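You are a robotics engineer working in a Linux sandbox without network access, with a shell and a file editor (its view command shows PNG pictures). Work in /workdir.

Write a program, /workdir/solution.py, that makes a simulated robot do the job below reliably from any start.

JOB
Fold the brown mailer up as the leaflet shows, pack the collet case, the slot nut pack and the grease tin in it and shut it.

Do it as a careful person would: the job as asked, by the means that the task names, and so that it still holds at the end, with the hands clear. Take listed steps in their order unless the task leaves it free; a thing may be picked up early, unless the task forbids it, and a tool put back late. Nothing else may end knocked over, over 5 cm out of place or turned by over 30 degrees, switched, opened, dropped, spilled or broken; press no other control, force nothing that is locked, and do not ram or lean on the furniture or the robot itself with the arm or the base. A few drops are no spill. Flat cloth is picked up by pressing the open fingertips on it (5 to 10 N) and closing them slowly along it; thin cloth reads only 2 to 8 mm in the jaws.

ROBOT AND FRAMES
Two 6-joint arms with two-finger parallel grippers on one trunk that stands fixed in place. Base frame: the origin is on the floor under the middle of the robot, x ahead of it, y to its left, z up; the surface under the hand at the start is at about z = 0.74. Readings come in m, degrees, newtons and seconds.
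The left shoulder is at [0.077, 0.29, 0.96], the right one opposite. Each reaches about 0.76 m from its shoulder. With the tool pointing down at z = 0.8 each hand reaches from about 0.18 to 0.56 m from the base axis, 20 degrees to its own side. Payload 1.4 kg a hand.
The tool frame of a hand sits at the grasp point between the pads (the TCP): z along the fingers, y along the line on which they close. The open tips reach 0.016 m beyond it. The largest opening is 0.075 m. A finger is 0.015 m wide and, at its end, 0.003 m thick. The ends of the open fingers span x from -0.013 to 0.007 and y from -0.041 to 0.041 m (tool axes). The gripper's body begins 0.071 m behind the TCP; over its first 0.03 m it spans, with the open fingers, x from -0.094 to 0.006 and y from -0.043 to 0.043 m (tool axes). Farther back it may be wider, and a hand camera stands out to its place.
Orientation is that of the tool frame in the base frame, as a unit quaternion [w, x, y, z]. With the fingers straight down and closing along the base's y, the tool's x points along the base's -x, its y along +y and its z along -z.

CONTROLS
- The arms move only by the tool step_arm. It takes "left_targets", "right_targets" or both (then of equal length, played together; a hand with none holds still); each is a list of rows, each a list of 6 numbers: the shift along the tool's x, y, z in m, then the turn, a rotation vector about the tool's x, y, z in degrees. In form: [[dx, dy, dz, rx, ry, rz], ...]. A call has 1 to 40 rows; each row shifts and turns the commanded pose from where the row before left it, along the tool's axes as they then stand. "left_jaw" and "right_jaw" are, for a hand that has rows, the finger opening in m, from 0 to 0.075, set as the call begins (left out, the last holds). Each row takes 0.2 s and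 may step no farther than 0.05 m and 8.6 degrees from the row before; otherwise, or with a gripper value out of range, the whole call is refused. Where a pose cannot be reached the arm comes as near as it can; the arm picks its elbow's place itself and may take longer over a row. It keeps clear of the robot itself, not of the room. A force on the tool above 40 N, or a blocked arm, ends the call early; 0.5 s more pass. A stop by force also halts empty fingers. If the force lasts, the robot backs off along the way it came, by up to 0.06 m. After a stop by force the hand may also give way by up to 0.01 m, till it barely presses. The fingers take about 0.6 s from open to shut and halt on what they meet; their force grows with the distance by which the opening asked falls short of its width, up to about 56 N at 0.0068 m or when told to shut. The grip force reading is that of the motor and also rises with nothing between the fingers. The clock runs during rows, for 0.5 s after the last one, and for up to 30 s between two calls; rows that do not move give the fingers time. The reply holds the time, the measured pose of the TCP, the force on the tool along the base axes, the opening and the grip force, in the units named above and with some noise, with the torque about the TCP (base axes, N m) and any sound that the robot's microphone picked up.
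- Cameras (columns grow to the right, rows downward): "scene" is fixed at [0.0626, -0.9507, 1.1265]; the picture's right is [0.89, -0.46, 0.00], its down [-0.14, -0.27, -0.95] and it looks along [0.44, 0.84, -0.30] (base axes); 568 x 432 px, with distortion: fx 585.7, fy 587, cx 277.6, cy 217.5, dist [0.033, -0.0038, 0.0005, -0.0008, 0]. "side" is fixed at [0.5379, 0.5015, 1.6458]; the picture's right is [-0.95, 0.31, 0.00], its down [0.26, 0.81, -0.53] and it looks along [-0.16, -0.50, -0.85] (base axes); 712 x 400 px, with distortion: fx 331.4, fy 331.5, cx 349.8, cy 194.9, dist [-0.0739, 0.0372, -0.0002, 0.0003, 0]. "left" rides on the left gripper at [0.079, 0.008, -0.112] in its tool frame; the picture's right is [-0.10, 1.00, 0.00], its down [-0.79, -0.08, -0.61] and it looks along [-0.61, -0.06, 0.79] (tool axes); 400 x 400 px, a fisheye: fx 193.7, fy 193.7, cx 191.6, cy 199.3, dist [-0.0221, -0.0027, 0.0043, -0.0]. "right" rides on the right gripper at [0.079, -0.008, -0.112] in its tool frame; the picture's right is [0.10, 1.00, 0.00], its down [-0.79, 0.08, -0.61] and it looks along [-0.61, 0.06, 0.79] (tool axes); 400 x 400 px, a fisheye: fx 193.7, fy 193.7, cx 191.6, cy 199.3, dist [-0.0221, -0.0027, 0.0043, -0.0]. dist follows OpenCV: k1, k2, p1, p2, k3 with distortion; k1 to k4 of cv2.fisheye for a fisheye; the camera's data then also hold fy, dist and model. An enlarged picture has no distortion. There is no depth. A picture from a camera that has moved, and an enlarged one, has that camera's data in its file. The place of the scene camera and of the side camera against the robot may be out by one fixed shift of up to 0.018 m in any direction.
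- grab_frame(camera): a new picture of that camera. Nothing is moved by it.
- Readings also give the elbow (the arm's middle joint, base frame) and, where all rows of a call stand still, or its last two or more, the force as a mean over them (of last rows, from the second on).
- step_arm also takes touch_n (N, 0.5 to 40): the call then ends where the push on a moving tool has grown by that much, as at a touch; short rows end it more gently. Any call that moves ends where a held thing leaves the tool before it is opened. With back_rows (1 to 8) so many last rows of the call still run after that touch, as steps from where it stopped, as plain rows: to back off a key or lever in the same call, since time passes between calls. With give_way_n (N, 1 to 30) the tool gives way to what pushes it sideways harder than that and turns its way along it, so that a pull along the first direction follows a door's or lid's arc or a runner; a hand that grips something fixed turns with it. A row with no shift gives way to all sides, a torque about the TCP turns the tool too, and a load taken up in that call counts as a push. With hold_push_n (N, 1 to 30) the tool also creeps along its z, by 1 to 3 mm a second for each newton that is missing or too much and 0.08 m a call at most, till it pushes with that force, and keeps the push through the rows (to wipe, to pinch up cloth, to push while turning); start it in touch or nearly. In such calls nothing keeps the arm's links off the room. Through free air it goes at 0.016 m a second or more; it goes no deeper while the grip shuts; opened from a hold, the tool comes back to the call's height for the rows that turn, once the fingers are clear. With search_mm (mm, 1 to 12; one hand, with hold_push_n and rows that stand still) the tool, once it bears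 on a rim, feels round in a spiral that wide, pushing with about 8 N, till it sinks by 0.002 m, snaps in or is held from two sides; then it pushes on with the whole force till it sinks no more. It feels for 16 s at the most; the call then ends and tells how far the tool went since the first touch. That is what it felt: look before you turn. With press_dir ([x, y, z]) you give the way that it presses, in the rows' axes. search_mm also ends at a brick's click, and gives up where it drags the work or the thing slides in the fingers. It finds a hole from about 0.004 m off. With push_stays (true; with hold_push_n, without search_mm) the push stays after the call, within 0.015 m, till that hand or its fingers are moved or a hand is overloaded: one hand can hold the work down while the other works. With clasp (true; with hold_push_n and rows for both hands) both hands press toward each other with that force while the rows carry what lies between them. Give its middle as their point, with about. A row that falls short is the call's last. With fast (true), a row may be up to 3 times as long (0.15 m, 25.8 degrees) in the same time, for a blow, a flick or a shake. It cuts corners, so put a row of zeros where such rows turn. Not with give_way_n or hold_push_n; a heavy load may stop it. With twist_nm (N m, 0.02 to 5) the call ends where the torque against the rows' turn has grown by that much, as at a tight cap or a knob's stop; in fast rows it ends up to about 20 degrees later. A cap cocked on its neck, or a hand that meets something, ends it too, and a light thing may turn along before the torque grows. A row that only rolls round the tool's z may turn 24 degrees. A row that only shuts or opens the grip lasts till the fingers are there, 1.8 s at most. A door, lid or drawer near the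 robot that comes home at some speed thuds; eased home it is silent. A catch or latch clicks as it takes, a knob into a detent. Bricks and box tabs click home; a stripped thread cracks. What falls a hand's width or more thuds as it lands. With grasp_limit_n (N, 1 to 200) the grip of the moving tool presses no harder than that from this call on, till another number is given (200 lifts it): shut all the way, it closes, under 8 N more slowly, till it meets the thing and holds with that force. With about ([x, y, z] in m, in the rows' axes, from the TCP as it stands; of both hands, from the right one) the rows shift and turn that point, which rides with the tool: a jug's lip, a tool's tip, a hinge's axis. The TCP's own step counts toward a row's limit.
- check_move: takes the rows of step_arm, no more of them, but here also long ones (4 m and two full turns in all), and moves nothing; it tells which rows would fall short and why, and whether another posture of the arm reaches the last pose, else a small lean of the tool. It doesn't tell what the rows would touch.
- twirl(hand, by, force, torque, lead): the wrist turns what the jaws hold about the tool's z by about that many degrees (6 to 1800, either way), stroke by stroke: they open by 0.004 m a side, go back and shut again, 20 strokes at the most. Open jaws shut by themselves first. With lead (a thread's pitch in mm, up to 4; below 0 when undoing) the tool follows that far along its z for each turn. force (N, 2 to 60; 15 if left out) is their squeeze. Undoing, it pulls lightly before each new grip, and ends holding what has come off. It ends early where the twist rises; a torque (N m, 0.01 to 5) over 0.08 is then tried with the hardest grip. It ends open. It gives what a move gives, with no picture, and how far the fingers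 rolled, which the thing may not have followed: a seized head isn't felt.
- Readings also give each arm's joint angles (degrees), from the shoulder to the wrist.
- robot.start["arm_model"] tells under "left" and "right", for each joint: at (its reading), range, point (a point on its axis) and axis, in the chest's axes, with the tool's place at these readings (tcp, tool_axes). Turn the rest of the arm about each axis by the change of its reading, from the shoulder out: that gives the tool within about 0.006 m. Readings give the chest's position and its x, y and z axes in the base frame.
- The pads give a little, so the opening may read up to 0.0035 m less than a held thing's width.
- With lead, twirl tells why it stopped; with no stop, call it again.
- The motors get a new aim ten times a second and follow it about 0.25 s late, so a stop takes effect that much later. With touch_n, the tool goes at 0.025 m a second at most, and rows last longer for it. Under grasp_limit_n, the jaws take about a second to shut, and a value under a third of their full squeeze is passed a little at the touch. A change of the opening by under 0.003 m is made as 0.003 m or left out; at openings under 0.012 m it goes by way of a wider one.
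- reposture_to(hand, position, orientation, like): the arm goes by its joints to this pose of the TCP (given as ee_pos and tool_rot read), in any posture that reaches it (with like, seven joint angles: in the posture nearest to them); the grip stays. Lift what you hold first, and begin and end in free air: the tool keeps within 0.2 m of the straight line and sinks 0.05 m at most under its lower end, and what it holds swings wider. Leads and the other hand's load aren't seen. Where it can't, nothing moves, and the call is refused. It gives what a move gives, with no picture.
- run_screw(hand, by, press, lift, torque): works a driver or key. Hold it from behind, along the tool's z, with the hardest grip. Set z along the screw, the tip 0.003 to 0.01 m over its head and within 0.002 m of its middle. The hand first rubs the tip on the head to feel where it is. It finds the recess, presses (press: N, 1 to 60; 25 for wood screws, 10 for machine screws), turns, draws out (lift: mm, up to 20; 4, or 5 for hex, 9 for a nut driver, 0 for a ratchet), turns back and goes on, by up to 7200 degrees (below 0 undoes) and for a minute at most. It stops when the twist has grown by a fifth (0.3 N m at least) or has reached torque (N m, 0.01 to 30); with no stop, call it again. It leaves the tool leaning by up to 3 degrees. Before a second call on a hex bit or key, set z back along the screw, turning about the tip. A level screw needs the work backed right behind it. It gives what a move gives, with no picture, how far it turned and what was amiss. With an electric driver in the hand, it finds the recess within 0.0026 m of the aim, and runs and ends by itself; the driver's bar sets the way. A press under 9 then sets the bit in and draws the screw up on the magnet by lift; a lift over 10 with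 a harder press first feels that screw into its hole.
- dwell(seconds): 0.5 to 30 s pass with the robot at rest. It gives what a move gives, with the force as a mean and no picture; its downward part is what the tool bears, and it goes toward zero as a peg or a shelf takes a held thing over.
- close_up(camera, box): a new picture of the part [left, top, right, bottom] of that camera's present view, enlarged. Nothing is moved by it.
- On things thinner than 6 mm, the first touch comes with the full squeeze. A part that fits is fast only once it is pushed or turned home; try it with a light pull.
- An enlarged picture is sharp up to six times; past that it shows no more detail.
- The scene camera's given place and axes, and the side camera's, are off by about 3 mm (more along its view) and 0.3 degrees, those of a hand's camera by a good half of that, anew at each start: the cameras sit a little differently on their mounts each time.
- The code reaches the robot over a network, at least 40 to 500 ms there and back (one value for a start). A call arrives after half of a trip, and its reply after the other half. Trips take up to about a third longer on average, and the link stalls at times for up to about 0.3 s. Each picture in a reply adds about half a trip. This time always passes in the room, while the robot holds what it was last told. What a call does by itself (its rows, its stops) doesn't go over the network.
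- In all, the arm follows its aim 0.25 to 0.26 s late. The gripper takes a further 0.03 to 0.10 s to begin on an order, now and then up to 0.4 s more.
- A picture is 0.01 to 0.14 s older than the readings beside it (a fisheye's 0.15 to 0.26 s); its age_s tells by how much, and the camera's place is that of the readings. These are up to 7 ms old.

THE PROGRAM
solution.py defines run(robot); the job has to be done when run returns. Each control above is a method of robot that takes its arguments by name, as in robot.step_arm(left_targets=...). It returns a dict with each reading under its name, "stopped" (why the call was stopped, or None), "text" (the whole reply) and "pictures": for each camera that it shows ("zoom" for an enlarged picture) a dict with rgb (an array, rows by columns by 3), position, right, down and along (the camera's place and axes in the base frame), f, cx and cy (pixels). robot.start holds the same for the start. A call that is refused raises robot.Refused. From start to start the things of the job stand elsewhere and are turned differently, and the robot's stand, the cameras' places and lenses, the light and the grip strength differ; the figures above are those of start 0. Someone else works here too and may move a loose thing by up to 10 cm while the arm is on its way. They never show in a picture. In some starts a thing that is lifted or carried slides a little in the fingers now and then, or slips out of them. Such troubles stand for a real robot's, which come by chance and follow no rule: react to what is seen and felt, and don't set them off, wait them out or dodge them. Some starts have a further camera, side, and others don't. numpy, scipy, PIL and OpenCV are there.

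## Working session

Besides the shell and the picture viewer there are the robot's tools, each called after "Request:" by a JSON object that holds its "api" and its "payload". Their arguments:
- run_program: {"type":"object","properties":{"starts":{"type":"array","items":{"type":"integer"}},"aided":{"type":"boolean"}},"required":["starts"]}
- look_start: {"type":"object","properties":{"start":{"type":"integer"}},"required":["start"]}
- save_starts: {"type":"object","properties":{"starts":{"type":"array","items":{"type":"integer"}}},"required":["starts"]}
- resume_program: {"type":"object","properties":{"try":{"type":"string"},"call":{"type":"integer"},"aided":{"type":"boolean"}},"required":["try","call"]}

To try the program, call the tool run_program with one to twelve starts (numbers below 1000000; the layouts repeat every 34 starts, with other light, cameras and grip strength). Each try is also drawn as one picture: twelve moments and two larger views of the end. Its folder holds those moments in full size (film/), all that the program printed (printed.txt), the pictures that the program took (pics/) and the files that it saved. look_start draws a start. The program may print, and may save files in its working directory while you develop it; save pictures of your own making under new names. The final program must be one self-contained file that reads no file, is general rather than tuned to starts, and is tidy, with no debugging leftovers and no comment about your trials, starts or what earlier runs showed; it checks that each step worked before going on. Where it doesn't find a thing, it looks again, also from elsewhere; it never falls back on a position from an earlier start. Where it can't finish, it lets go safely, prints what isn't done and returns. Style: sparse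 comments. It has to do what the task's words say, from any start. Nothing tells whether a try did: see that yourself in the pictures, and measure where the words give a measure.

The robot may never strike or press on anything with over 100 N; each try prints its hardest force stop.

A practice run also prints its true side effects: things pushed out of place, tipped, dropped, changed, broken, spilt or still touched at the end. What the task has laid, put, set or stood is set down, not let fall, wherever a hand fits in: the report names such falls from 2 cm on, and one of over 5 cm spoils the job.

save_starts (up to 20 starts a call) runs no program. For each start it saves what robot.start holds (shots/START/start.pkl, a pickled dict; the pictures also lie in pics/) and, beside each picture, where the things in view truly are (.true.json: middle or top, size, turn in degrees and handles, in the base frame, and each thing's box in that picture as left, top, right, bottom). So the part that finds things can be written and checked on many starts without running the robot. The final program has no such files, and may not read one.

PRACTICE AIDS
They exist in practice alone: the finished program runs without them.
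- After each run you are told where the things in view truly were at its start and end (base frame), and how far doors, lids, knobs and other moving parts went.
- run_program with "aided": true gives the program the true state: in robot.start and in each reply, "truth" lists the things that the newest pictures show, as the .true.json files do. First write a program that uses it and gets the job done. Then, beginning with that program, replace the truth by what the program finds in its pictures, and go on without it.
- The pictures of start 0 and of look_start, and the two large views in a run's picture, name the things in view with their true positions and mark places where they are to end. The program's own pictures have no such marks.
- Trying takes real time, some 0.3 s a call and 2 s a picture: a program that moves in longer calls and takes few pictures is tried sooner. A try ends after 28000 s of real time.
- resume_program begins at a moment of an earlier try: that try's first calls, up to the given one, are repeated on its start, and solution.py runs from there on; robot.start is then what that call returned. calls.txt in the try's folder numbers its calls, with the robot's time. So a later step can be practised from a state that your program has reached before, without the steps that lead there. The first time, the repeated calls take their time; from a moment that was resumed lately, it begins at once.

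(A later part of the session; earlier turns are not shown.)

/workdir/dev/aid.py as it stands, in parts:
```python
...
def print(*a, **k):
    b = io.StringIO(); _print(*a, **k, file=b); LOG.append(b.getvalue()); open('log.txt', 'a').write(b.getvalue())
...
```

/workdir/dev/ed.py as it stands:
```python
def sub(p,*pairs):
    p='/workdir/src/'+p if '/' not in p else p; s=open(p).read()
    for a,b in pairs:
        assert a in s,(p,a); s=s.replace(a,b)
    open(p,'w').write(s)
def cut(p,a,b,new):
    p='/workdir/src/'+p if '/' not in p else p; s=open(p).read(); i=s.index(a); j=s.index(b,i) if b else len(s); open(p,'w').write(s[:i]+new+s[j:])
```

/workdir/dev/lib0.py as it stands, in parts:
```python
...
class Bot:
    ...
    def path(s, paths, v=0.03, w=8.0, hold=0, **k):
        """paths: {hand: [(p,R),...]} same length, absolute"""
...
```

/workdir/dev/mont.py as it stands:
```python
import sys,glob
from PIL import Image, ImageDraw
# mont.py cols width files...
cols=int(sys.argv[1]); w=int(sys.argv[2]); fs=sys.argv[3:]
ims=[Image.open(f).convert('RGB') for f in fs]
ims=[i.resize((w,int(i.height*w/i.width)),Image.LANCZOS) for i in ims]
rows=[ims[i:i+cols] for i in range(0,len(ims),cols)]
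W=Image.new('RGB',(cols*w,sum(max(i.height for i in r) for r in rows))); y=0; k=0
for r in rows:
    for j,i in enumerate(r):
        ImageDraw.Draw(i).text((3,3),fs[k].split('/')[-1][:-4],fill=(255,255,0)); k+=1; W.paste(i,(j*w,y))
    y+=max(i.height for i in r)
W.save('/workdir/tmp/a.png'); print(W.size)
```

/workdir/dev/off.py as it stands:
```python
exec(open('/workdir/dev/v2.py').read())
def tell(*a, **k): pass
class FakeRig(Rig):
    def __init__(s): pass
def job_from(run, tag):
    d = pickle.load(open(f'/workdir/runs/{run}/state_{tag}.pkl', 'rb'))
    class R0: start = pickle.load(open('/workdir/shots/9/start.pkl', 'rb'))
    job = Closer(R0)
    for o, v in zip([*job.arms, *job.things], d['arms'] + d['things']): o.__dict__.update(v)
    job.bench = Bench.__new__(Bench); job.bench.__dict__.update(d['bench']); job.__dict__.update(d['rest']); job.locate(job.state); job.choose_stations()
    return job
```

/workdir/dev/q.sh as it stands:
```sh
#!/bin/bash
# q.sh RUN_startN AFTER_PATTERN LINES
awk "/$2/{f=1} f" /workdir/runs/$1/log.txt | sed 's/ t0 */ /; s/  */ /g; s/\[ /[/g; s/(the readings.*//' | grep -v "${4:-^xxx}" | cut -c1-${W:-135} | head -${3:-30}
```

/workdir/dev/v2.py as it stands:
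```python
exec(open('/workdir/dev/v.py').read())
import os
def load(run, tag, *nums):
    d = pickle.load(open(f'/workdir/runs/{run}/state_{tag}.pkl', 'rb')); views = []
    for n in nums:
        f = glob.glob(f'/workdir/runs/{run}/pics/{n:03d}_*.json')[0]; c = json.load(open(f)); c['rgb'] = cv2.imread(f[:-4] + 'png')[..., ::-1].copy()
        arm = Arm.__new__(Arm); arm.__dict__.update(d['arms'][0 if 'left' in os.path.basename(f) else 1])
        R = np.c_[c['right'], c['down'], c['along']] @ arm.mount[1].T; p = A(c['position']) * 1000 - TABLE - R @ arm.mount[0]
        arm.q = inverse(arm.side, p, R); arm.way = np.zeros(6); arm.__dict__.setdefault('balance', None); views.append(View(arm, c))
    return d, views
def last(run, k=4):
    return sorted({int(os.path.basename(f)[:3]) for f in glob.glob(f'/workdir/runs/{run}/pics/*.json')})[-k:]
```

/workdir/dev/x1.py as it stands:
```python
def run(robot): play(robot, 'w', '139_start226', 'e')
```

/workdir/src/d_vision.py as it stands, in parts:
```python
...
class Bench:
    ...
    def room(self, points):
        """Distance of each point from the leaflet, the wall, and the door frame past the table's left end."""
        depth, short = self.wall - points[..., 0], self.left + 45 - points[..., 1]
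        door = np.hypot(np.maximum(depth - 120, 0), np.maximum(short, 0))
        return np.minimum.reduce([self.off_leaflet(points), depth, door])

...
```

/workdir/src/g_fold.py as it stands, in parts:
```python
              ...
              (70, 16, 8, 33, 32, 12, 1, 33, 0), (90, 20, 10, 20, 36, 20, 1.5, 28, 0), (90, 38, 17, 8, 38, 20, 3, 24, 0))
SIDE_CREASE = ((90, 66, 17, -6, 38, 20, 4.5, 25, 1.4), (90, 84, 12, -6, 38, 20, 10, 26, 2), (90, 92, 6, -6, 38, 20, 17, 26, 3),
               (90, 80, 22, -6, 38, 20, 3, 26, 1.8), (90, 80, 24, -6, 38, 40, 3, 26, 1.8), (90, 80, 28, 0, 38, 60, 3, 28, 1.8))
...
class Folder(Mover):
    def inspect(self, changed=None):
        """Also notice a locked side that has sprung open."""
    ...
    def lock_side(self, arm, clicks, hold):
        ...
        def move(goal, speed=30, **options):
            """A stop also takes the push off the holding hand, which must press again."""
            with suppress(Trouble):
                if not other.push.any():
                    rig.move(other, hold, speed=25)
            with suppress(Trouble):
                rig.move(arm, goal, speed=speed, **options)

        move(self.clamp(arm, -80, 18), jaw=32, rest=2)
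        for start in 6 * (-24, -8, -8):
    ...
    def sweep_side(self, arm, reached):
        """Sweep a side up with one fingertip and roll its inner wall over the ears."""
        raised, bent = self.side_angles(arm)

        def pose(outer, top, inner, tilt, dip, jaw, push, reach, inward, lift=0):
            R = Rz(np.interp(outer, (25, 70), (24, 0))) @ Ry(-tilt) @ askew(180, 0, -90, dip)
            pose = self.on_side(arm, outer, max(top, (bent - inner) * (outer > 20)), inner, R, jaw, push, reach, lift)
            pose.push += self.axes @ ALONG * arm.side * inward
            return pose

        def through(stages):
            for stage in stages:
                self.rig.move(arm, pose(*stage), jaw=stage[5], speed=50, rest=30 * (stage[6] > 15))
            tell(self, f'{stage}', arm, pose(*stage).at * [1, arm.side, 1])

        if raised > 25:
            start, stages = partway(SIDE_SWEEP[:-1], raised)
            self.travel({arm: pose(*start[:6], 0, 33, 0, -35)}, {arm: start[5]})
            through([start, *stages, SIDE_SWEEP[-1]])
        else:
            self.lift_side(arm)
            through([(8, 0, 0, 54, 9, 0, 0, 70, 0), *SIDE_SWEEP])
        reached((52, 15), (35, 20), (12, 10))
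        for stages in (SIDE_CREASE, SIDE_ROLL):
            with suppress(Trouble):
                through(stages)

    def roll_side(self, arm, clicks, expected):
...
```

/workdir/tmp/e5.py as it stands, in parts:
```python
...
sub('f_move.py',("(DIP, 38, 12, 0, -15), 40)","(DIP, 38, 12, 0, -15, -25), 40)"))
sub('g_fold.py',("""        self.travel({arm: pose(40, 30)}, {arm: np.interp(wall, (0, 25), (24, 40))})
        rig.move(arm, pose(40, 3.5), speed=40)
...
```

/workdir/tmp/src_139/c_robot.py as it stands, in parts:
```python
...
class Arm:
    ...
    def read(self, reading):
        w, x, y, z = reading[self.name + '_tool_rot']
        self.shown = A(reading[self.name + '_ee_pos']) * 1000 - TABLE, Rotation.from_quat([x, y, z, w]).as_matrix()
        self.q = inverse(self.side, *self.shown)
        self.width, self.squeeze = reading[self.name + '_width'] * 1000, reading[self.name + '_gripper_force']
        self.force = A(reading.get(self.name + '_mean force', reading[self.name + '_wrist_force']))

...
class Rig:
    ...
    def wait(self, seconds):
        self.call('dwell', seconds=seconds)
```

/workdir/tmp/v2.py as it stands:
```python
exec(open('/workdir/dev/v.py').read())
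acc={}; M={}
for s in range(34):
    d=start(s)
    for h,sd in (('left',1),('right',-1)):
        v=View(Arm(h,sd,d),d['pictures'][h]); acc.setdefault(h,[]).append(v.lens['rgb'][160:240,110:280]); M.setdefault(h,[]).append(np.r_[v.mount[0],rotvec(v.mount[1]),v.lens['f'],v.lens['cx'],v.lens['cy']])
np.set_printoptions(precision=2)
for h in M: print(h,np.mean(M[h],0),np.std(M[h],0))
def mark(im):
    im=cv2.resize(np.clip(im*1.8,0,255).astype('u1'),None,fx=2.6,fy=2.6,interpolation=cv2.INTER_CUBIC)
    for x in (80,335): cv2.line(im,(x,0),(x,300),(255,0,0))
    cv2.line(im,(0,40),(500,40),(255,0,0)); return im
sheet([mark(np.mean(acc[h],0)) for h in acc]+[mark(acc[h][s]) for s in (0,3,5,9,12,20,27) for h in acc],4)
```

Request:
{"api": "resume_program", "payload": {"try": "139_start226", "call": 205, "aided": true}}

```text
start 226: the program ran to its end; ended at 1251 s after 379 calls; force stops 3, the hardest at 44 N; side effects: none; picture: runs/143_start226/film.png
truly, at the start (base frame, m): brown mailer middle [0.352, 0.064, 0.741], turned -93.0 degrees; collet case middle [0.297, -0.332, 0.75], turned 36.0 degrees; brown mailer inside top [0.356, 0.064, 0.743], turned -93.0 degrees; slot nut pack middle [0.28, -0.158, 0.751], turned -6.0 degrees; grease tin middle [0.47, 0.343, 0.749], turned 100.0 degrees; brown mailer right inner wall middle [0.344, -0.115, 0.741], turned to 0.0 degrees (shut 90.0, open 0.0); brown mailer right wall top middle [0.345, -0.085, 0.741], turned to 0.0 degrees (shut 90.0, open 0.0); brown mailer right outer wall middle [0.347, -0.056, 0.741], turned to -0.0 degrees (shut 90.0, open 0.0); brown mailer right back ear middle [0.426, -0.053, 0.741], turned to 0.0 degrees (shut 90.0, open 0.0); leaflet middle [0.52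, -0.313, 0.873], turned -111.0 degrees; brown mailer right front ear middle [0.268, -0.046, 0.741], turned to -0.0 degrees (shut 90.0, open 0.0); brown mailer left front ear middle [0.278, 0.181, 0.741], turned to -0.0 degrees (shut 90.0, open 0.0); brown mailer right lid wing middle [0.508, -0.044, 0.741], turned to 0.0 degrees (shut 90.0, open 0.0); brown mailer left outer wall middle [0.357, 0.184, 0.741], turned to -0.0 degrees (shut 90.0, open 0.0); brown mailer left wall top middle [0.359, 0.214, 0.741], turned to 0.0 degrees (shut 90.0, open 0.0); brown mailer front wall middle [0.272, 0.068, 0.741], turned to 0.0 degrees (shut 90.0, open 0.0)
truly, at the end (base frame, m): brown mailer middle [0.377, 0.095, 0.741], turned -98.0 degrees; collet case middle [0.297, -0.332, 0.75], turned 36.0 degrees; brown mailer inside top [0.381, 0.095, 0.743], turned -98.0 degrees; slot nut pack middle [0.262, -0.214, 0.751], turned 70.0 degrees; grease tin middle [0.526, 0.382, 0.749], turned 100.0 degrees; brown mailer right lid wing middle [0.415, -0.012, 0.848], turned to 0.7 degrees (shut 90.0, open 0.0); brown mailer left lid wing middle [0.442, 0.189, 0.848], turned to 3.7 degrees (shut 90.0, open 0.0); brown mailer left inner wall middle [0.398, 0.249, 0.776], turned to 10.6 degrees (shut 90.0, open 0.0); brown mailer tuck flap middle [0.429, 0.088, 0.922], turned to 0.1 degrees (shut 90.0, open 0.0); brown mailer right wall top middle [0.365, 0.006, 0.794], turned to 94.0 degrees (shut 90.0, open 0.0); brown mailer left wall top middle [0.397, 0.242, 0.747], turned to 63.3 degrees (shut 90.0, open 0.0); brown mailer left back ear middle [0.421, 0.187, 0.767], turned to 72.7 degrees (shut 90.0, open 0.0); brown mailer right back ear middle [0.395, 0.002, 0.766], turned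 to 89.5 degrees (shut 90.0, open 0.0); brown mailer left front ear middle [0.34, 0.215, 0.767], turned to 4.1 degrees (shut 90.0, open 0.0); brown mailer left outer wall middle [0.393, 0.214, 0.743], turned to 2.8 degrees (shut 90.0, open 0.0); brown mailer right outer wall middle [0.364, 0.003, 0.768], turned to 89.5 degrees (shut 90.0, open 0.0)
truly, parts that move: brown mailer right inner wall turns from 90 (shut) to 0 (open) degrees: 0 at the start, 0 to 109.9 on the way, 85.2 at the end; brown mailer right wall top turns from 90 (shut) to 0 (open) degrees: 0 at the start, 0 to 95 on the way, 94 at the end; brown mailer right outer wall turns from 90 (shut) to 0 (open) degrees: -0 at the start, -0 to 90.6 on the way, 89.5 at the end; brown mailer right back ear turns from 90 (shut) to 0 (open) degrees: 0 at the start, 0 to 100.8 on the way, 89.5 at the end; brown mailer right front ear turns from 90 (shut) to 0 (open) degrees: -0 at the start, -0 to 91.6 on the way, 89.4 at the end; brown mailer left front ear turns from 90 (shut) to 0 (open) degrees: -0 at the start, -20 to 110.6 on the way, 4.1 at the end; brown mailer right lid wing turns from 90 (shut) to 0 (open) degrees: 0 at the start, 0 to 1.2 on the way, 0.7 at the end; brown mailer left outer wall turns from 90 (shut) to 0 (open) degrees: -0 at the start, -1.7 to 90.5 on the way, 2.8 at the end
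[584] seen [372.4 101.5 -97.5] err [-4.6  6.5  0.4] lid=0/3 feL=4/86 beL=73/81 outerL=3/11 topL=63/11 innerL=11/70 topR=94/81
FAILED Trouble('rolling a side wall in failed') [('fold_sides', 1723), ('attempt', 966)]
[584]  | 377,95 y-97.9 t0
```

```bash
cd /workdir; dev/q.sh $(ls runs | tail -1) '90, 38' 65 'wring -\|wring [27]'
```

```text
[246] (90, 38, 17, 8, 38, 20, 3, 24, 0) at [-67 -4 77] F [2 1 -2] w19.8 | 371,98 y-90.7 back=76 feR=91 beR=93 outerR=91 topR=42 innerR=
[252] (90, 80, 28, 0, 38, 60, 3, 28, 1.8) at [-48 -3 53] F [-2 0 -1] w60.1 | 371,98 y-90.7 back=79 feR=88 beR=88 outerR=85 topR=77 inne
[254] (90, 88, 58, 0, 36, 56, 3, 42, 1) at [-60 -3 21] F [1 2 -2] w56.2 | 371,98 y-90.7 outerR=88 topR=68 innerR=77
[263] wring 11 at [-92 0 17] F [11 3 -16] w12.2 | 371,98 y-91.0 topR=79 innerR=102
 [272] text: heard: click, click
[272] wring 11 at [-92 2 19] F [10 2 -16] w12.1 | 371,98 y-91.2 topR=80 innerR=100
[278] out | 371,98 y-91.2 front=88 back=88 topR=73 innerR=106
[285] seen [367.5 103.1 -90.7] err [-3.5 5.1 0.5] outerR=90/94 topR=73/81 innerR=106/99
[290] wall held at [-84 -2 55] F [-1 1 -15] w0.0 | 371,98 y-91.2 topR=82 innerR=98
[294] prised 25 r52/54 at [-198 -3 22] F [6 0 1] w52.3 | 371,98 y-91.2 outerL=4 topL=10 innerL=9 topR=84 innerR=96
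[295] prised 54 r52/54 at [-181 -3 42] F [5 0 -3] w52.1 | 371,98 y-91.2 outerL=-0 topL=30 innerL=24
[296] let go | 371,98 y-91.2 topL=10 innerL=8
[302] under at [-191 -4 4] F [1 0 2] w31.7 | 371,98 y-91.2 topR=86 innerR=95
[303] scooped | 371,98 y-91.2 outerL=17 topR=92 innerR=88
[310] (90, 38, 17, 8, 38, 20, 3, 24, 0) at [-71 -4 75] F [1 0 -3] w19.8 | 371,97 y-91.2 feL=90 outerL=90 topL=36 innerL=21
 [313] text: left hand short: row 3 (row 3: the arm would meet the robot's body; short by 0.009 m and 2.0 degrees)
 [315] stopped: stopped in row 2 (left hand): the force on the tool passed its limit at 41 N 
[325] out | 369,95 y-90.3 feL=87 outerL=27 topL=62 innerL=11 topR=94 innerR=86
[335] seen [366. 101.2 -90.2] err [-3. 6.2 0.3] topL=58/2 innerL=11/68 topR=94/81 innerR=86/99
[340] wall held at [-86 -1 54] F [0 0 -16] w0.0 | 369,95 y-90.5 
[346] (90, 38, 17, 8, 38, 20, 3, 24, 0) at [-67 -9 65] F [0 0 -2] w20.0 | 369,95 y-90.5 beL=84 outerL=47 topL=96 innerL=16
 [349] text: left hand short: row 3 (row 3: the arm would meet the robot's body; short by 0.012 m and 2.0 degrees)
[351] (90, 88, 58, 0, 36, 56, 3, 42, 1) at [-79 -13 14] F [2 2 -3] w56.5 | 370,95 y-90.5 beL=80 outerL=-0 topL=115 innerL=18
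 [353] stopped: stopped in row 8 (left hand): the force on the tool passed its limit at 44 N 
 [355] stopped: stopped in row 6 (left hand): the force on the tool passed its limit at 41 N 
 [357] text: left hand short: row 15 (row 15: the arm would meet the robot's body; short by 0.004 m and 1.0 degrees)
 [358] text: left hand short: row 14 (row 14: the arm would meet the robot's body; short by 0.003 m and 1.0 degrees)
 [359] text: left hand short: row 15 (row 15: the arm would meet the robot's body; short by 0.004 m and 1.0 degrees)
 [360] text: left hand short: row 17 (row 17: the arm would meet the robot's body; short by 0.004 m and 1.0 degrees)
 [361] text: left hand short: row 19 (row 19: the arm would meet the robot's body; short by 0.003 m and 1.0 degrees)
[362] wring 11 at [-100 -6 12] F [2 -3 -8] w31.9 | 369,97 y-92.5 beL=97
[372] out | 369,96 y-91.7 feL=87 beL=80 outerL=11 topL=81 innerL=11
[382] seen [364.8 102.6 -91.5] err [-4.2 6.6 0.2] topL=81/58 innerL=11/36 topR=95/81 innerR=85/99
[387] wall held at [-86 -2 54] F [1 1 -15] w0.0 | 369,96 y-91.8 
[393] under at [-187 -4 5] F [1 -1 1] w32.4 | 369,96 y-91.7 
[394] scooped | 369,96 y-91.7 topL=93 innerL=14
[401] (90, 38, 17, 8, 38, 20, 3, 24, 0) at [-68 -5 60] F [1 1 0] w20.2 | 369,96 y-91.8 feL=89 beL=91 outerL=30 topL=109
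[407] (90, 80, 28, 0, 38, 60, 3, 28, 1.8) at [-59 -14 43] F [0 -1 0] w60.0 | 368,96 y-91.7 back=91 feL=87 beL=80 outerL=6 topL=89
[409] (90, 88, 58, 0, 36, 56, 3, 42, 1) at [-71 -12 15] F [0 2 -1] w56.0 | 368,96 y-91.7 outerL=4 topL=77 innerL=11
[419] out | 368,98 y-92.4 feL=87 beL=80 innerL=10
[425] seen [363.7 104.7 -92.1] err [-4.3 6.7 0.3] outerL=10/15 topL=76/18 innerL=10/69 topR=94/81 innerR=85/99
[430] wall held at [-86 -1 53] F [-1 0 -14] w0.0 | 368,98 y-92.5 
[436] under at [-186 -1 6] F [2 0 1] w32.5 | 368,98 y-92.4 
[437] scooped | 368,98 y-92.4 outerL=20 topL=96 innerL=13
[444] (90, 38, 17, 8, 38, 20, 3, 24, 0) at [-67 -15 52] F [0 -1 2] w20.0 | 368,98 y-92.4 
 [447] text: left hand short: row 3 (row 3: the arm would meet the robot's body; short by 0.012 m and 2.0 degrees)
[449] (90, 88, 58, 0, 36, 56, 3, 42, 1) at [-69 -5 19] F [0 1 -1] w55.7 | 368,98 y-92.4 feL=36 outerL=2 topL=82 innerL=12
[458] out | 368,99 y-92.4 topL=76 innerL=9
[466] seen [364.1 104.9 -92.2] err [-3.9 5.9 0.2] feL=36/86 topL=76/20 innerL=9/70 topR=94/81 innerR=85/99
[471] wall held at [-87 -1 54] F [1 1 -15] w0.0 | 368,99 y-92.4 
[475] under at [-188 -4 5] F [0 0 2] w32.3 | 368,99 y-92.4 
[476] scooped | 368,99 y-92.4 topL=95 innerL=13
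[483] (90, 38, 17, 8, 38, 20, 3, 24, 0) at [-69 -18 50] F [1 0 1] w20.0 | 368,99 y-92.4 
 [486] text: left hand short: row 3 (row 3: the arm would meet the robot's body; short by 0.005 m and 1.0 degrees)
[488] (90, 88, 58, 0, 36, 56, 3, 42, 1) at [-71 -7 15] F [0 1 -2] w55.9 | 368,99 y-92.4 feL=32 topL=78 innerL=11
[497] out | 368,99 y-92.6 feL=27 topL=76 innerL=9
[505] seen [364.8 105.1 -92.2] err [-3.2 6.1 0.3] feL=27/86 topL=76/21 innerL=9/69 topR=94/81 innerR=85/99
[510] wall held at [-87 -1 54] F [1 0 -15] w0.0 | 368,99 y-92.5 
[515] under at [-189 -4 3] F [1 0 1] w32.0 | 368,99 y-92.5 
[516] scooped | 377,95 y-98.0 front=88 topL=59
[523] (90, 38, 17, 8, 38, 20, 3, 24, 0) at [-69 -18 49] F [0 0 1] w20.0 | 377,95 y-98.0 feL=49 outerL=6 innerL=14
 [526] text: left hand short: row 3 (row 3: the arm would meet the robot's body; short by 0.004 m and 1.0 degrees)
[528] (90, 88, 58, 0, 36, 56, 3, 42, 1) at [-72 -5 18] F [-1 0 -3] w56.0 | 377,95 y-97.9 feL=8 outerL=3 topL=78
[537] out | 377,95 y-97.9 feL=-5 topL=64 innerL=11
[545] seen [372.9 101.4 -97.4] err [-4.1 6.4 0.6] feL=-5/86 topL=64/-2 innerL=11/82 topR=94/81
```

```bash
cd /workdir; python3 - <<'E'
import sys; sys.path.insert(0,'dev')
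from ed import *
cut('g_fold.py','SIDE_CREASE =','SIDE =','''# Both fingertips press, the outer one close to the wall's top, so that its crease takes the bend.
SIDE_CREASE = (90, 66, 17, -6, 36, 20, 4.5, 25, 1.4), (90, 88, 10, -6, 32, 20, 12, 26, 2)
SIDE_ROLL = ((90, 80, 22, -6, 34, 20, 3, 26, 1.8), (90, 80, 24, -6, 36, 40, 3, 24, 1.4), (90, 80, 28, 0, 38, 60, 3, 26, 1.4),
             (90, 86, 42, 0, 38, 60, 3.5, 34, 1.5), (90, 88, 58, 0, 36, 56, 3, 42, 1))
''')
sub('g_fold.py',("rest=30 * (stage[6] > 15))","rest=0)"),
("""        for stages in (SIDE_CREASE, SIDE_ROLL):
            with suppress(Trouble):
                through(stages)
""","""        with suppress(Trouble):
            through(SIDE_CREASE)
            self.rig.wait(7)
        for stage in SIDE_ROLL:
            with suppress(Trouble):
                through([stage])
"""))
E
dev/b.sh dev/x1.py
```

```text
ok
```

Request:
{"api": "resume_program", "payload": {"try": "139_start226", "call": 205, "aided": true}}

```text
start 226: the program ran to its end; ended at 797 s after 154 calls; force stops 0; side effects: none; picture: runs/144_start226/film.png
truly, at the start (base frame, m): brown mailer middle [0.352, 0.064, 0.741], turned -93.0 degrees; collet case middle [0.297, -0.332, 0.75], turned 36.0 degrees; brown mailer inside top [0.356, 0.064, 0.743], turned -93.0 degrees; slot nut pack middle [0.28, -0.158, 0.751], turned -6.0 degrees; grease tin middle [0.47, 0.343, 0.749], turned 100.0 degrees; brown mailer right inner wall middle [0.344, -0.115, 0.741], turned to 0.0 degrees (shut 90.0, open 0.0); brown mailer right wall top middle [0.345, -0.085, 0.741], turned to 0.0 degrees (shut 90.0, open 0.0); brown mailer right outer wall middle [0.347, -0.056, 0.741], turned to -0.0 degrees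 (shut 90.0, open 0.0); brown mailer right back ear middle [0.426, -0.053, 0.741], turned to 0.0 degrees (shut 90.0, open 0.0); leaflet middle [0.52, -0.313, 0.873], turned -111.0 degrees; brown mailer right front ear middle [0.268, -0.046, 0.741], turned to -0.0 degrees (shut 90.0, open 0.0); brown mailer left front ear middle [0.278, 0.181, 0.741], turned to -0.0 degrees (shut 90.0, open 0.0); brown mailer right lid wing middle [0.508, -0.044, 0.741], turned to 0.0 degrees (shut 90.0, open 0.0); brown mailer left outer wall middle [0.357, 0.184, 0.741], turned to -0.0 degrees (shut 90.0, open 0.0); brown mailer left wall top middle [0.359, 0.214, 0.741], turned to 0.0 degrees (shut 90.0, open 0.0); brown mailer front wall middle [0.272, 0.068, 0.741], turned to 0.0 degrees (shut 90.0, open 0.0)
truly, at the end (base frame, m): brown mailer middle [0.395, 0.028, 0.741], turned -90.0 degrees; collet case middle [0.297, -0.332, 0.75], turned 36.0 degrees; brown mailer inside top [0.399, 0.027, 0.743], turned -90.0 degrees; slot nut pack middle [0.262, -0.214, 0.751], turned 70.0 degrees; grease tin middle [0.526, 0.382, 0.749], turned 100.0 degrees; brown mailer right lid wing middle [0.449, -0.074, 0.848], turned to 0.9 degrees (shut 90.0, open 0.0); brown mailer left lid wing middle [0.449, 0.128, 0.848], turned to 4.1 degrees (shut 90.0, open 0.0); leaflet middle [0.52, -0.313, 0.873], turned -111.0 degrees; brown mailer right wall top middle [0.394, -0.063, 0.795], turned to 86.2 degrees (shut 90.0, open 0.0); brown mailer left wall top middle [0.396, 0.118, 0.795], turned to 83.2 degrees (shut 90.0, open 0.0); brown mailer tuck flap middle [0.45, 0.027, 0.922], turned to 0.2 degrees (shut 90.0, open 0.0); brown mailer right back ear middle [0.425, -0.063, 0.767], turned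 to 89.5 degrees (shut 90.0, open 0.0); brown mailer left back ear middle [0.427, 0.117, 0.767], turned to 89.5 degrees (shut 90.0, open 0.0); brown mailer right outer wall middle [0.394, -0.066, 0.768], turned to 89.5 degrees (shut 90.0, open 0.0); brown mailer left outer wall middle [0.396, 0.121, 0.768], turned to 89.5 degrees (shut 90.0, open 0.0); brown mailer right inner wall middle [0.394, -0.059, 0.769], turned to 93.0 degrees (shut 90.0, open 0.0)
truly, parts that move: brown mailer right inner wall turns from 90 (shut) to 0 (open) degrees: 0 at the start, 0 to 110.2 on the way, 93 at the end; brown mailer right wall top turns from 90 (shut) to 0 (open) degrees: 0 at the start, 0 to 87.6 on the way, 86.2 at the end; brown mailer right outer wall turns from 90 (shut) to 0 (open) degrees: -0 at the start, -0 to 90.8 on the way, 89.5 at the end; brown mailer right back ear turns from 90 (shut) to 0 (open) degrees: 0 at the start, 0 to 100.9 on the way, 89.5 at the end; brown mailer right front ear turns from 90 (shut) to 0 (open) degrees: -0 at the start, -0 to 93.5 on the way, 89.5 at the end; brown mailer left front ear turns from 90 (shut) to 0 (open) degrees: -0 at the start, -0 to 94.6 on the way, 89.5 at the end; brown mailer right lid wing turns from 90 (shut) to 0 (open) degrees: 0 at the start, 0 to 1.2 on the way, 0.9 at the end; brown mailer left outer wall turns from 90 (shut) to 0 (open) degrees: -0 at the start, -0.4 to 90.7 on the way, 89.5 at the end
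[352] carried | 395,28 y-90.5 t0 
[359] seen [392.4  33.3 -90.3] err [-2.6  5.3  0.2] topR=86/81 innerR=93/99
== saved w at call 359 t=796
```

```bash
cd /workdir; dev/q.sh $(ls runs | tail -1) '90, 38' 45 'wring -\|wring [27]'
```

```text
[243] (90, 38, 17, 8, 38, 20, 3, 24, 0) at [-69 -3 77] F [3 0 -2] w19.8 | 373,98 y-91.0 back=76 feR=92 beR=94 outerR=91 topR=43 innerR=
[245] (90, 88, 10, -6, 32, 20, 12, 26, 2) at [-62 -4 55] F [2 0 -12] w19.9 | 373,98 y-91.0 back=77 beR=100 topR=70 innerR=26
[247] (90, 80, 22, -6, 34, 20, 3, 26, 1.8) at [-61 -3 57] F [1 1 -5] w19.9 | 373,98 y-91.0 topR=74 innerR=22
[248] (90, 80, 24, -6, 36, 40, 3, 24, 1.4) at [-54 -3 54] F [-2 -1 -3] w39.8 | 373,98 y-91.0 feR=89 beR=98 outerR=89 innerR=26
[249] (90, 80, 28, 0, 38, 60, 3, 26, 1.4) at [-51 -4 53] F [-2 -1 -1] w60.0 | 373,98 y-91.0 beR=95
[250] (90, 86, 42, 0, 38, 60, 3.5, 34, 1.5) at [-56 -3 36] F [-2 -1 -3] w60.0 | 373,98 y-91.0 beR=89 outerR=87 topR=70 innerR=58
[251] (90, 88, 58, 0, 36, 56, 3, 42, 1) at [-60 -3 23] F [1 2 -2] w56.2 | 373,98 y-91.0 back=79 topR=67 innerR=77
[260] wring 11 at [-92 -1 18] F [11 4 -16] w12.1 | 373,98 y-91.0 topR=77 innerR=103
 [269] text: heard: click, click
[269] wring 11 at [-92 0 18] F [10 3 -16] w12.0 | 373,97 y-91.2 topR=80 innerR=101
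[275] out | 373,97 y-91.2 front=88 back=88 topR=72 innerR=107
[282] seen [369.9 103.1 -90.7] err [-3.1 6.1 0.5] outerR=90/93 topR=72/81 innerR=107/99
[287] wall held at [-85 -1 56] F [-1 0 -15] w0.0 | 373,97 y-91.2 
[291] prised 25 r52/54 at [-198 -4 22] F [7 1 0] w52.3 | 373,97 y-91.2 outerL=4 topL=9 innerL=9 topR=76 innerR=104
[292] prised 55 r52/54 at [-181 -4 43] F [5 0 -3] w52.1 | 373,97 y-91.2 outerL=-0 topL=33 innerL=21
[293] let go | 373,97 y-91.2 topL=12 innerL=5
[299] under at [-190 -4 5] F [2 0 1] w31.7 | 373,97 y-91.2 topL=13 topR=77 innerR=102
[300] scooped | 373,97 y-91.2 outerL=18 innerL=7 topR=84 innerR=97
[307] (90, 38, 17, 8, 38, 20, 3, 24, 0) at [-71 -5 75] F [2 0 -2] w19.8 | 373,97 y-91.2 feL=90 outerL=90 topL=40 innerL=18
[309] (90, 88, 10, -6, 32, 20, 12, 26, 2) at [-63 -10 50] F [-1 1 -11] w20.0 | 373,97 y-91.2 beL=89 outerL=88 topL=99 innerL=12
[311] (90, 80, 22, -6, 34, 20, 3, 26, 1.8) at [-62 -8 52] F [0 0 -4] w20.0 | 373,97 y-91.2 innerL=10
[312] (90, 80, 24, -6, 36, 40, 3, 24, 1.4) at [-55 -7 53] F [-2 1 -3] w40.0 | 373,97 y-91.2 feL=88 outerL=79 topL=93 innerL=13
[313] (90, 80, 28, 0, 38, 60, 3, 26, 1.4) at [-52 -7 51] F [-2 -1 0] w60.2 | 373,97 y-91.2 outerL=80 topL=91 innerL=17
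[314] (90, 86, 42, 0, 38, 60, 3.5, 34, 1.5) at [-57 -7 35] F [-1 1 -3] w60.1 | 373,97 y-91.2 outerL=83 topL=68 innerL=61
[315] (90, 88, 58, 0, 36, 56, 3, 42, 1) at [-58 -2 21] F [-1 1 -1] w56.3 | 373,97 y-91.2 outerL=87 topL=78 innerL=64
 [321] text: left hand short: row 2 (row 2: the arm would meet the robot's body; short by 0.004 m and 2.0 degrees)
[324] wring 11 at [-87 -2 17] F [11 7 -24] w22.8 | 373,97 y-91.2 topL=90 innerL=70
 [328] text: heard: click, click
[334] out | 373,98 y-91.2 front=89 back=89 feL=90 beL=90 topL=83 innerL=96 topR=86 innerR=93
[342] seen [369.7 103.7 -91. ] err [-3.3 5.7 0.2] topR=86/81 innerR=93/99
[350] clasped at [-81 2 15] F [5 0 0] w20.6 | 373,96 y-91.2 
[350] clasped at [-82 2 16] F [5 1 -1] w20.9 | 373,96 y-91.2 
[352] carried | 395,28 y-90.5 
[359] seen [392.4 33.3 -90.3] err [-2.6 5.3 0.2] topR=86/81 innerR=93/99
== saved w at call 359 t=796
```

```bash
cd /workdir; python3 - <<'E'
import sys; sys.path.insert(0,'dev')
from ed import *
sub('g_fold.py',("((90, 80, 22, -6, 34, 20, 3, 26, 1.8), (90, 80, 24, -6, 36, 40, 3, 24, 1.4), (90, 80, 28, 0, 38, 60, 3, 26, 1.4),","((90, 64, 17, -6, 34, 20, 2, 26, 1.8), (90, 64, 17, -6, 36, 40, 2, 23, 1.6), (90, 72, 20, 0, 38, 60, 3, 22, 1.6),"))
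E
sed -n 200,325p src/d_vision.py; grep -n "" runs/139_start212/log.txt | sed -n 1,200p | awk '/saved a/{f=1} f' | cut -d: -f2- | cut -c1-150 | head -50
```

```text
            out.append(error / (1 + error @ error / 30) ** .25)
        return np.concatenate([*out, x / spread])

    fit = least_squares(errors, np.r_[np.zeros(3), np.concatenate([arm.fix for arm in arms])], x_scale=spread, max_nfev=20)
    for arm, fix in zip(arms, fit.x[3:].reshape(-1, 18)):
        arm.fix = fix
    for view in views:
        view.eye, view.axes = view.pose(view.arm.fix)
    state[:3] += fit.x[:3]
    return [sight[0] for sight, error in zip(sights, fit.fun[:6 * len(sights)].reshape(-1, 6)) if error @ error < 40]


CELL = 5
GRID = np.stack(np.meshgrid(np.arange(0, 950., CELL), np.arange(-950, 750., CELL), [0.], indexing='ij'), -1)[:, :, 0]


def cells(points):
    return np.rint((points - GRID[0, 0])[..., :2] / CELL).astype('i4')


def plan_view(views, images, height=0):
    """The sum of one image of each view, as seen from above at that height."""
    return sum(view.sample(image, view.pixels(GRID + UP * height)) for view, image in zip(views, images))


def find_flat_mailer(views):
    seen = np.pad(plan_view(views, [view.card * 1. - view.mat for view in views]), 55).astype('f4')
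    best = -np.inf, None
    for yaw in range(0, 360, 6):
        state = np.r_[0, 0, yaw, np.zeros(len(CREASES))]
        shape = np.zeros((111, 111), 'f4')
        for outline in np.split(rims(state)[0], CUTS):
            cv2.fillPoly(shape, [(outline[:, 1::-1] / CELL + 55.5).astype('i4')], 1)
        shape -= .5 * (cv2.dilate(shape, np.ones((9, 9))) - shape)
        match = cv2.matchTemplate(seen, shape, cv2.TM_CCORR)
        if match.max() > best[0]:
            state[:2] = GRID.reshape(-1, 3)[match.argmax(), :2]
            best = match.max(), state
    return best[1]


class Bench:
    """The table's edges, the wall behind it, and the leaflet that leans back on its stand."""
    SHEET = A([(150 * up, y, 260 * up) for up in np.linspace(0, 1, 30) for y in np.linspace(-420, 0, 42)])
    FACING = A([-.866, 0, .5])

    def __init__(self, views):
        mat = plan_view(views, [view.mat for view in views]) > .3 + .1 * len(views)
        x, y, _ = GRID[cv2.morphologyEx(mat.astype('u1'), cv2.MORPH_OPEN, np.ones((5, 5))) > 0].T
        if len(x) < 2000:
            raise Trouble('the table is not in sight')
        self.near, self.wall = np.percentile(x, (.3, 99.7))
        self.right, self.left = np.percentile(y, (.1, 99.8))
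        paper = [view.colours['white'] + .4 * view.card - view.green for view in views]

        def score(place):
            sheet, normal, total = self.SHEET @ Rz(place[2]).T + (*place[:2], 0), Rz(place[2]) @ self.FACING, 0
            for view, image in zip(views, paper):
                rays = sheet - view.eye
                total += view.sample(image, view.pixels(sheet)) @ (abs(rays @ normal) / (np.linalg.norm(rays, axis=1) + 30) ** 3)
            return total

        first = max(((self.wall - depth, y, 0) for depth in (280, 220) for y in range(-450, 100, 60)), key=score)
        place = climb(score, first, (24, 24, 8))[0]
        self.corner, self.axes = A([*place[:2], 0]), Rz(place[2])

    def off_leaflet(self, points):
        points = (points - self.corner) @ self.axes
        outside = A([points @ self.FACING, abs(points[..., 1] + 210) - 210, points[..., 2] - 265])
        return np.linalg.norm(np.maximum(outside, 0), axis=0) + np.minimum(outside.max(0), 0)

    def room(self, points):
        """Distance of each point from the leaflet, the wall, and the door frame past the table's left end."""
        depth, short = self.wall - points[..., 0], self.left + 45 - points[..., 1]
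        door = np.hypot(np.maximum(depth - 120, 0), np.maximum(short, 0))
        return np.minimum.reduce([self.off_leaflet(points), depth, door])

    def on_table(self, points, margin=0):
        x, y = points[..., 0], points[..., 1]
        return (x > self.near + margin) & (x < self.wall - margin) & (y < self.left - margin) & (y > self.right + margin)


class Thing:
    """One of the things to pack: its looks, where it lies, and its berth in the mailer."""

    def __init__(self, name, colour, size, berth, tilt):
        self.name, self.colour, self.size, self.berth, self.tilt = name, colour, A(size, float), berth, tilt
        self.round = size[0] == size[1]
        self.radius = size[0] / 2 if self.round else np.hypot(*size[:2]) / 2
        self.place, self.yaw = None, 0.
        outline = [(cos(a), sin(a)) for a in range(0, 360, 20)] if self.round else [(1, 1), (-1, 1), (-1, -1), (1, -1)]
        self.corners = A([(x / 2, y / 2, z) for z in (1, .66 * self.round) for x, y in outline]) * self.size

    def points(self):
        top = self.corners[:len(self.corners) // 2]
        return np.linspace(top, np.roll(top, 1, 0), 1 if self.round else 6).reshape(-1, 3) * (1, 1, .7) @ Rz(self.yaw).T + self.place

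    def outline(self, view, x, y, yaw, scale=1.):
        return cv2.convexHull(view.pixels(self.corners * (scale, scale, 1) @ Rz(yaw).T + (x, y, 0)).astype('f4'))[:, 0]

    def search(self, views, allowed):
        """Roughly where its colour shows as a patch of its own size, if anywhere."""
        def share(image, width):
            return cv2.blur(image, (width // CELL, width // CELL))

        def seen(images):
            return plan_view(views, images, self.size[2])

        bright = seen([view.green | view.card | np.any(list(view.colours.values()), 0) for view in views]) + .3
        own, blue = (seen([view.colours[colour] for view in views]) / bright for colour in (self.colour, 'blue'))
        score = share(own, 45) - share(own, 105) - (self.colour != 'blue') * 3 * share(blue, 55)
        score[~allowed] = 0
        return GRID.reshape(-1, 3)[score.argmax()] if score.max() > .07 else None

    def refine(self, views, allowed, near):
        """Fit its outline near a place; False if it is not there."""
        if near is None:
            return False
        images = [np.any(list(view.colours.values()), 0) + 1. * view.colours[self.colour] - 2 * (view.mat | view.card) for view in views]

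        def score(x):
            return sum(view.overlap(image, [self.outline(view, *x)]) for view, image in zip(views, images))

        turns = (0,) if self.round else (0, 45, 90, 135)
        x, best = max((climb(score, (*near[:2], self.yaw + turn), (8, 8, 0 if self.round else 16), 5) for turn in turns), key=lambda fit: fit[1])
        own, around = (sum(v.overlap(v.colours[self.colour], [self.outline(v, *x, scale)]) for v in views) for scale in (1, 1.7))
== saved a at call 120 t=236
[123] hold -30 15 14 at [-34  13  -2] F [  1   0 -16] w0.0 | 377,77 y-90.0 t0 
[127] prised 20 r47/50 at [-134  -78   16] F [4 1 1] w75.0 | 377,77 y-90.0 t0 feL=20
[128] prised 37 r48/50 at [-128  -78   28] F [4 0 0] w75.0 | 377,77 y-90.0 t0 feL=36
[129] prised 38 r48/50 at [-127  -78   29] F [4 1 0] w75.0 | 377,77 y-90.0 t0 feL=37
[130] let go | 377,77 y-90.0 t0 feL=15
[134] shut at [-107  -81   13] F [2 0 1] w2.0 | 377,77 y-90.0 t0 feL=36
[135] over at [-114  -39   13] F [ 2  4 -5] w2.2 | 379,78 y-90.2 t0 front=140 feL=-5 feR=-10
[137] back at [-113  -52   18] F [ 1 -3  3] w2.0 | 379,78 y-90.4 t0 front=86 feL=-1 feR=-1
[142] out | 379,78 y-90.4 t0 front=83 feL=3
[145] seen [383.1  74.6 -90.8] err [ 4.1 -3.4 -0.4] 
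== saved f at call 145 t=312
[149] hold -45 162 12 at [-49 160  -3] F [  1   1 -13] w0.0 | 379,78 y-90.5 t0 
  [150] near left sphere 13 -17
  [151] near left sphere 13 -15
  [152] near left sphere 13 -15
  [153] near left sphere 13 -14
[153] prised 12 r41/44 at [-122  167    9] F [ 7 -1  1] w75.0 | 379,78 y-90.4 t0 wingL=10
  [154] near left sphere 13 -14
[154] prised 17 r41/44 at [-121  166   12] F [ 7 -1  2] w75.0 | 379,78 y-90.4 t0 wingL=15
  [155] near left sphere 13 -17
[155] let go | 379,78 y-90.4 t0 wingL=0
  [156] near left sphere 13 -18
  [157] near left sphere 13 -25
  [158] near left sphere 13 -13
  [159] near left sphere 13 -13
  [160] near left sphere 13 -13
[161] shut at [-99 165  16] F [ 1 -1  0] w0.0 | 379,78 y-90.4 t0 
raising the back wall: the card is not between the fingers
  [162] near left sphere 13 -10
  [163] near left sphere 13 -7
  [170] near left sphere 13 1
[174] seen [382.4  73.9 -91. ] err [ 4.4 -4.1 -0.6] 
[178] hold -45 162 12 at [-49 160  -2] F [  0   0 -13] w0.0 | 378,78 y-90.3 t0 
  [180] near left sphere 13 -16
  [181] near left sphere 13 -15
  [182] near left sphere 13 -15
  [183] near left sphere 13 -14
[183] prised 12 r41/44 at [-122  166    8] F [6 0 1] w75.0 | 378,78 y-90.4 t0 wingL=11
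  [184] near left sphere 13 -14
[184] prised 21 r42/44 at [-121  165   15] F [7 0 1] w75.0 | 378,78 y-90.4 t0 wingL=20
  [185] near left sphere 13 -17
[185] let go | 378,78 y-90.4 t0 wingL=5
  [186] near left sphere 13 -17
  [187] near left sphere 13 -26
  [188] near left sphere 13 -13
  [189] near left sphere 13 -13
  [190] near left sphere 13 -13
  [191] near left sphere 13 -13
  [192] near left sphere 13 -13
```

Request:
{"api": "look_start", "payload": {"start": 212}}

```text
t: 0.0
left_ee_pos: [0.303, 0.2486, 0.986]
left_tool_rot: [-0.007, -0.001, 1.0, -0.003]
left_wrist_force: [0.6, -0.6, 0.5]
left_moment: [-0.02, -0.01, -0.01]
left_width: 0.075
left_gripper_force: 0.0
left_joint angles: [9.9, 4.9, 0.0, 98.3, 77.5, 89.5, 9.9]
left_elbow: [0.1019, 0.293, 1.2228]
right_ee_pos: [0.2724, -0.0189, 0.9539]
right_tool_rot: [0.002, -0.003, 1.0, 0.009]
right_wrist_force: [0.1, -0.7, -0.2]
right_moment: [-0.03, 0.02, 0.04]
right_width: 0.075
right_gripper_force: 0.0
right_joint angles: [47.4, 23.4, 0.0, 82.2, 73.6, 89.5, 47.1]
right_elbow: [0.1448, -0.208, 1.2021]
chest position: [0.0001, -0.0, 0.9601]
chest axes: [[1.0, 0.0004, 0.0], [-0.0004, 1.0, 0.0], [0.0, 0.0, 1.0]]
pictures: runs/145_start212/pics/000_scene.png, runs/145_start212/pics/000_right.png, runs/145_start212/pics/000_left.png, runs/145_start212/pics/000_side.png
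```

```bash
cd /workdir; python3 dev/mont.py 2 700 runs/145_start212/pics/000_scene.png runs/145_start212/pics/000_side.png; cat > tmp/b.py <<'E'
exec(open('/workdir/dev/off.py').read())
seen=set()
for f in sorted(glob.glob('/workdir/runs/13[5-9]_*/state_s.pkl'))[::-1]:
    run=f.split('/')[3]; n=int(run.split('start')[1])%34
    if n in seen: continue
    seen.add(n); job=job_from(run,'s'); b=job.bench
    print(n, run, f'near {b.near:.0f} wall {b.wall:.0f} left {b.left:.0f} corner {b.corner[:2].round()} yaw {np.degrees(np.arctan2(b.axes[1,0],b.axes[0,0])):.0f}', *(f'{s.goal[:2].round().astype(int)} {s.room(s.goal):.0f}' for s in job.stations))
E
python3 tmp/b.py | sort -n
```

```text
(1400, 532)
0 138_start170 near 290 wall 805 left 435 corner [ 540. -231.] yaw -12 [385  35] 22 [386  30] 22 [392  34] 22
1 139_start205 near 150 wall 635 left 410 corner [ 370. -327.] yaw 0 [376  35] 2 [374  83] 22 [392  34] 22
2 139_start206 near 135 wall 635 left 400 corner [ 385. -300.] yaw 0 [376  35] 2 [374  83] 22 [392  34] 22
3 138_start173 near 305 wall 795 left 355 corner [ 563. -294.] yaw 3 [390  35] 22 [390  35] 22 [392  34] 22
4 139_start208 near 140 wall 630 left 455 corner [ 404. -267.] yaw 0 [376  35] -3 [374 104] 22 [390  47] 22
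5 139_start209 near 195 wall 685 left 565 corner [ 468. -150.] yaw -2 [379  35] 22 [362  30] 22 [392  34] 22
6 139_start210 near 150 wall 640 left 365 corner [ 432. -360.] yaw 4 [376  35] 7 [374  37] 22 [392  34] 22
7 139_start211 near 135 wall 630 left 520 corner [ 458. -213.] yaw 0 [376  35] -3 [374 104] 22 [392  34] 22
8 139_start212 near 160 wall 645 left 555 corner [ 419. -186.] yaw -1 [376  75] 12 [368 135] 22 [391  61] 22
9 138_start179 near 245 wall 735 left 460 corner [ 542. -195.] yaw -4 [385  35] 22 [386  30] 22 [392  34] 22
10 138_start180 near 195 wall 685 left 505 corner [ 498. -174.] yaw 0 [385  35] 22 [386  30] 22 [392  34] 22
11 138_start181 near 310 wall 795 left 345 corner [ 590. -279.] yaw -5 [395  35] 22 [395  34] 22 [395  34] 22
12 138_start182 near 300 wall 790 left 450 corner [ 597. -285.] yaw 0 [385  35] 22 [385  30] 22 [392  34] 22
13 138_start183 near 190 wall 690 left 520 corner [ 506. -189.] yaw 1 [385  35] 22 [386  30] 22 [392  34] 22
14 138_start184 near 290 wall 790 left 520 corner [ 567. -219.] yaw 0 [385  35] 22 [386  30] 22 [392  34] 22
15 138_start185 near 225 wall 735 left 404 corner [ 530. -342.] yaw -2 [385  35] 22 [386  30] 22 [392  34] 22
16 138_start186 near 250 wall 735 left 460 corner [ 554. -270.] yaw -4 [385  35] 22 [386  30] 22 [392  34] 22
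22 139_start226 near 200 wall 685 left 520 corner [507. -78.] yaw -21 [376  75] 20 [368 104] 22 [392  34] 22
23 139_start227 near 295 wall 785 left 515 corner [ 553. -174.] yaw -4 [384  35] 22 [384  30] 22 [392  34] 22
25 139_start229 near 155 wall 640 left 355 corner [ 417. -258.] yaw -12 [376  35] 7 [368  82] 22 [392  34] 22
28 139_start232 near 200 wall 685 left 560 corner [ 468. -150.] yaw 0 [382  35] 22 [362  30] 22 [392  34] 22
31 139_start235 near 190 wall 680 left 555 corner [ 469. -147.] yaw -2 [382  40] 22 [362  41] 22 [392  34] 22
```

View /workdir/tmp/a.png

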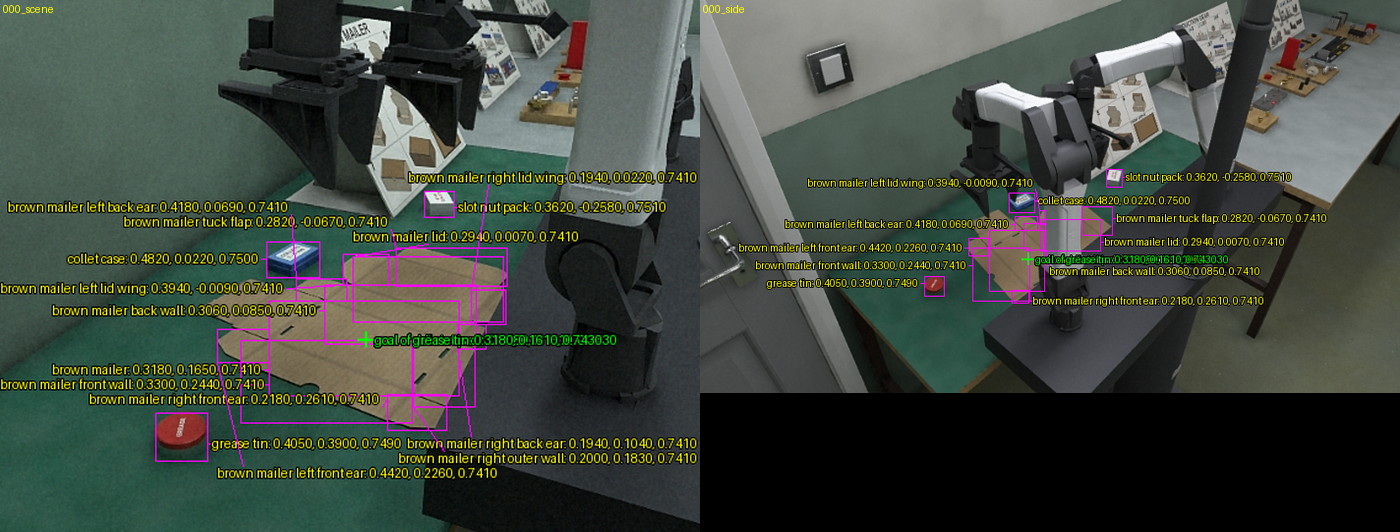

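```bash
cd /workdir; for d in runs/138_* runs/139_*; do echo "$(basename $d) $(awk '/saved f/,/saved b/' $d/log.txt | grep -o 'prised [0-9]* r[0-9]*\|near left sphere [0-9]* -[0-9]*\|raising.*\|leant\|stopped' | sed 's/near left sphere //; s/prised /p/' | uniq | tr '\n' ',' | cut -c1-170)"; done; awk '/saved b/{f=1} f' runs/139_start212/log.txt | head -12 | cut -c1-200
```

```text
138_start170 p18 r40,p29 r40,p47 r41,
138_start173 p14 r41,p21 r40,
138_start174 p17 r39,p28 r40,p42 r40,
138_start178 p13 r41,p26 r42,p37 r42,stopped,raising the back wall: stopped in row 5 (left hand): the force on the tool passed its limit at 40 N (the readings are from after the stop)
138_start179 p15 r40,p29 r40,p94 r29,raising the back wall: the finger slips off the edge,p29 r34,p53 r32,raising the back wall: the finger slips off the edge,
138_start180 p18 r40,p29 r40,p38 r40,
138_start181 p17 r40,p30 r40,p42 r41,
138_start182 p13 r41,p24 r41,p40 r42,
138_start183 p18 r39,p30 r40,p33 r39,
138_start184 p107 r22,p12 r39,p26 r39,p41 r40,
138_start185 p17 r39,p33 r40,p41 r40,
138_start186 p13 r39,p24 r39,
139_start205 13 -23,13 -21,13 -20,13 -19,p15 r40,13 -19,p26 r41,13 -19,p44 r41,13 -22,13 -1,13 -19,13 -18,13 -17,13 -11,
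139_start206 13 -14,13 -13,p13 r40,13 -13,p25 r40,13 -12,p40 r39,13 -14,13 -3,13 -2,
139_start208 13 -17,13 -15,13 -14,p13 r40,13 -13,p27 r40,13 -13,p41 r40,13 -16,13 -6,13 -5,
139_start209 p14 r40,p27 r41,p40 r41,
139_start210 13 -11,13 -10,13 -9,p16 r40,13 -9,p31 r40,13 -8,p42 r41,13 -11,13 -5,13 -4,
139_start211 13 -16,13 -14,13 -13,p13 r40,13 -13,p22 r40,13 -16,13 -9,13 -8,13 -2,
139_start212 13 -17,13 -15,13 -14,p12 r41,13 -14,p17 r41,13 -17,13 -18,13 -25,13 -13,raising the back wall: the card is not between the fingers,13 -10,13 -7,13 -16,13 -15,13 -14,p12 r
139_start226 p18 r40,p30 r40,p41 r40,
139_start227 p20 r40,p32 r40,p39 r40,
139_start229 13 -10,13 -9,13 -8,p17 r41,13 -8,p30 r41,13 -8,p43 r41,13 -10,
139_start232 p11 r40,p23 r40,
139_start235 p14 r40,p20 r40,raising the back wall: the card is not between the fingers,p14 r40,p24 r40,p37 r40,
== saved b at call 209 t=463
  [211] near right sphere 8 -19
  [211] stopped: stopped in row 2 (right hand): the force on the tool passed its limit at 40 N (the readings are from after the
squaring the mailer up: stopped in row 2 (right hand): the force on the tool passed its limit at 40 N (the readings are from after the stop); the commanded pose is now the measured one
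  [214] near right sphere 8 -10
  [215] near right sphere 8 -5
[222] seen [380.6  58.2 -90.1] err [ 4.6 -1.8 -0.6] 
  [224] near right sphere 8 -20
  [225] near right sphere 8 -20
  [226] near right sphere 8 -15
[226] span -39 z 0.2 2.9 | 377,48 y-89.3 t0 back=79
squaring the mailer up: a finger slips off the edge
```

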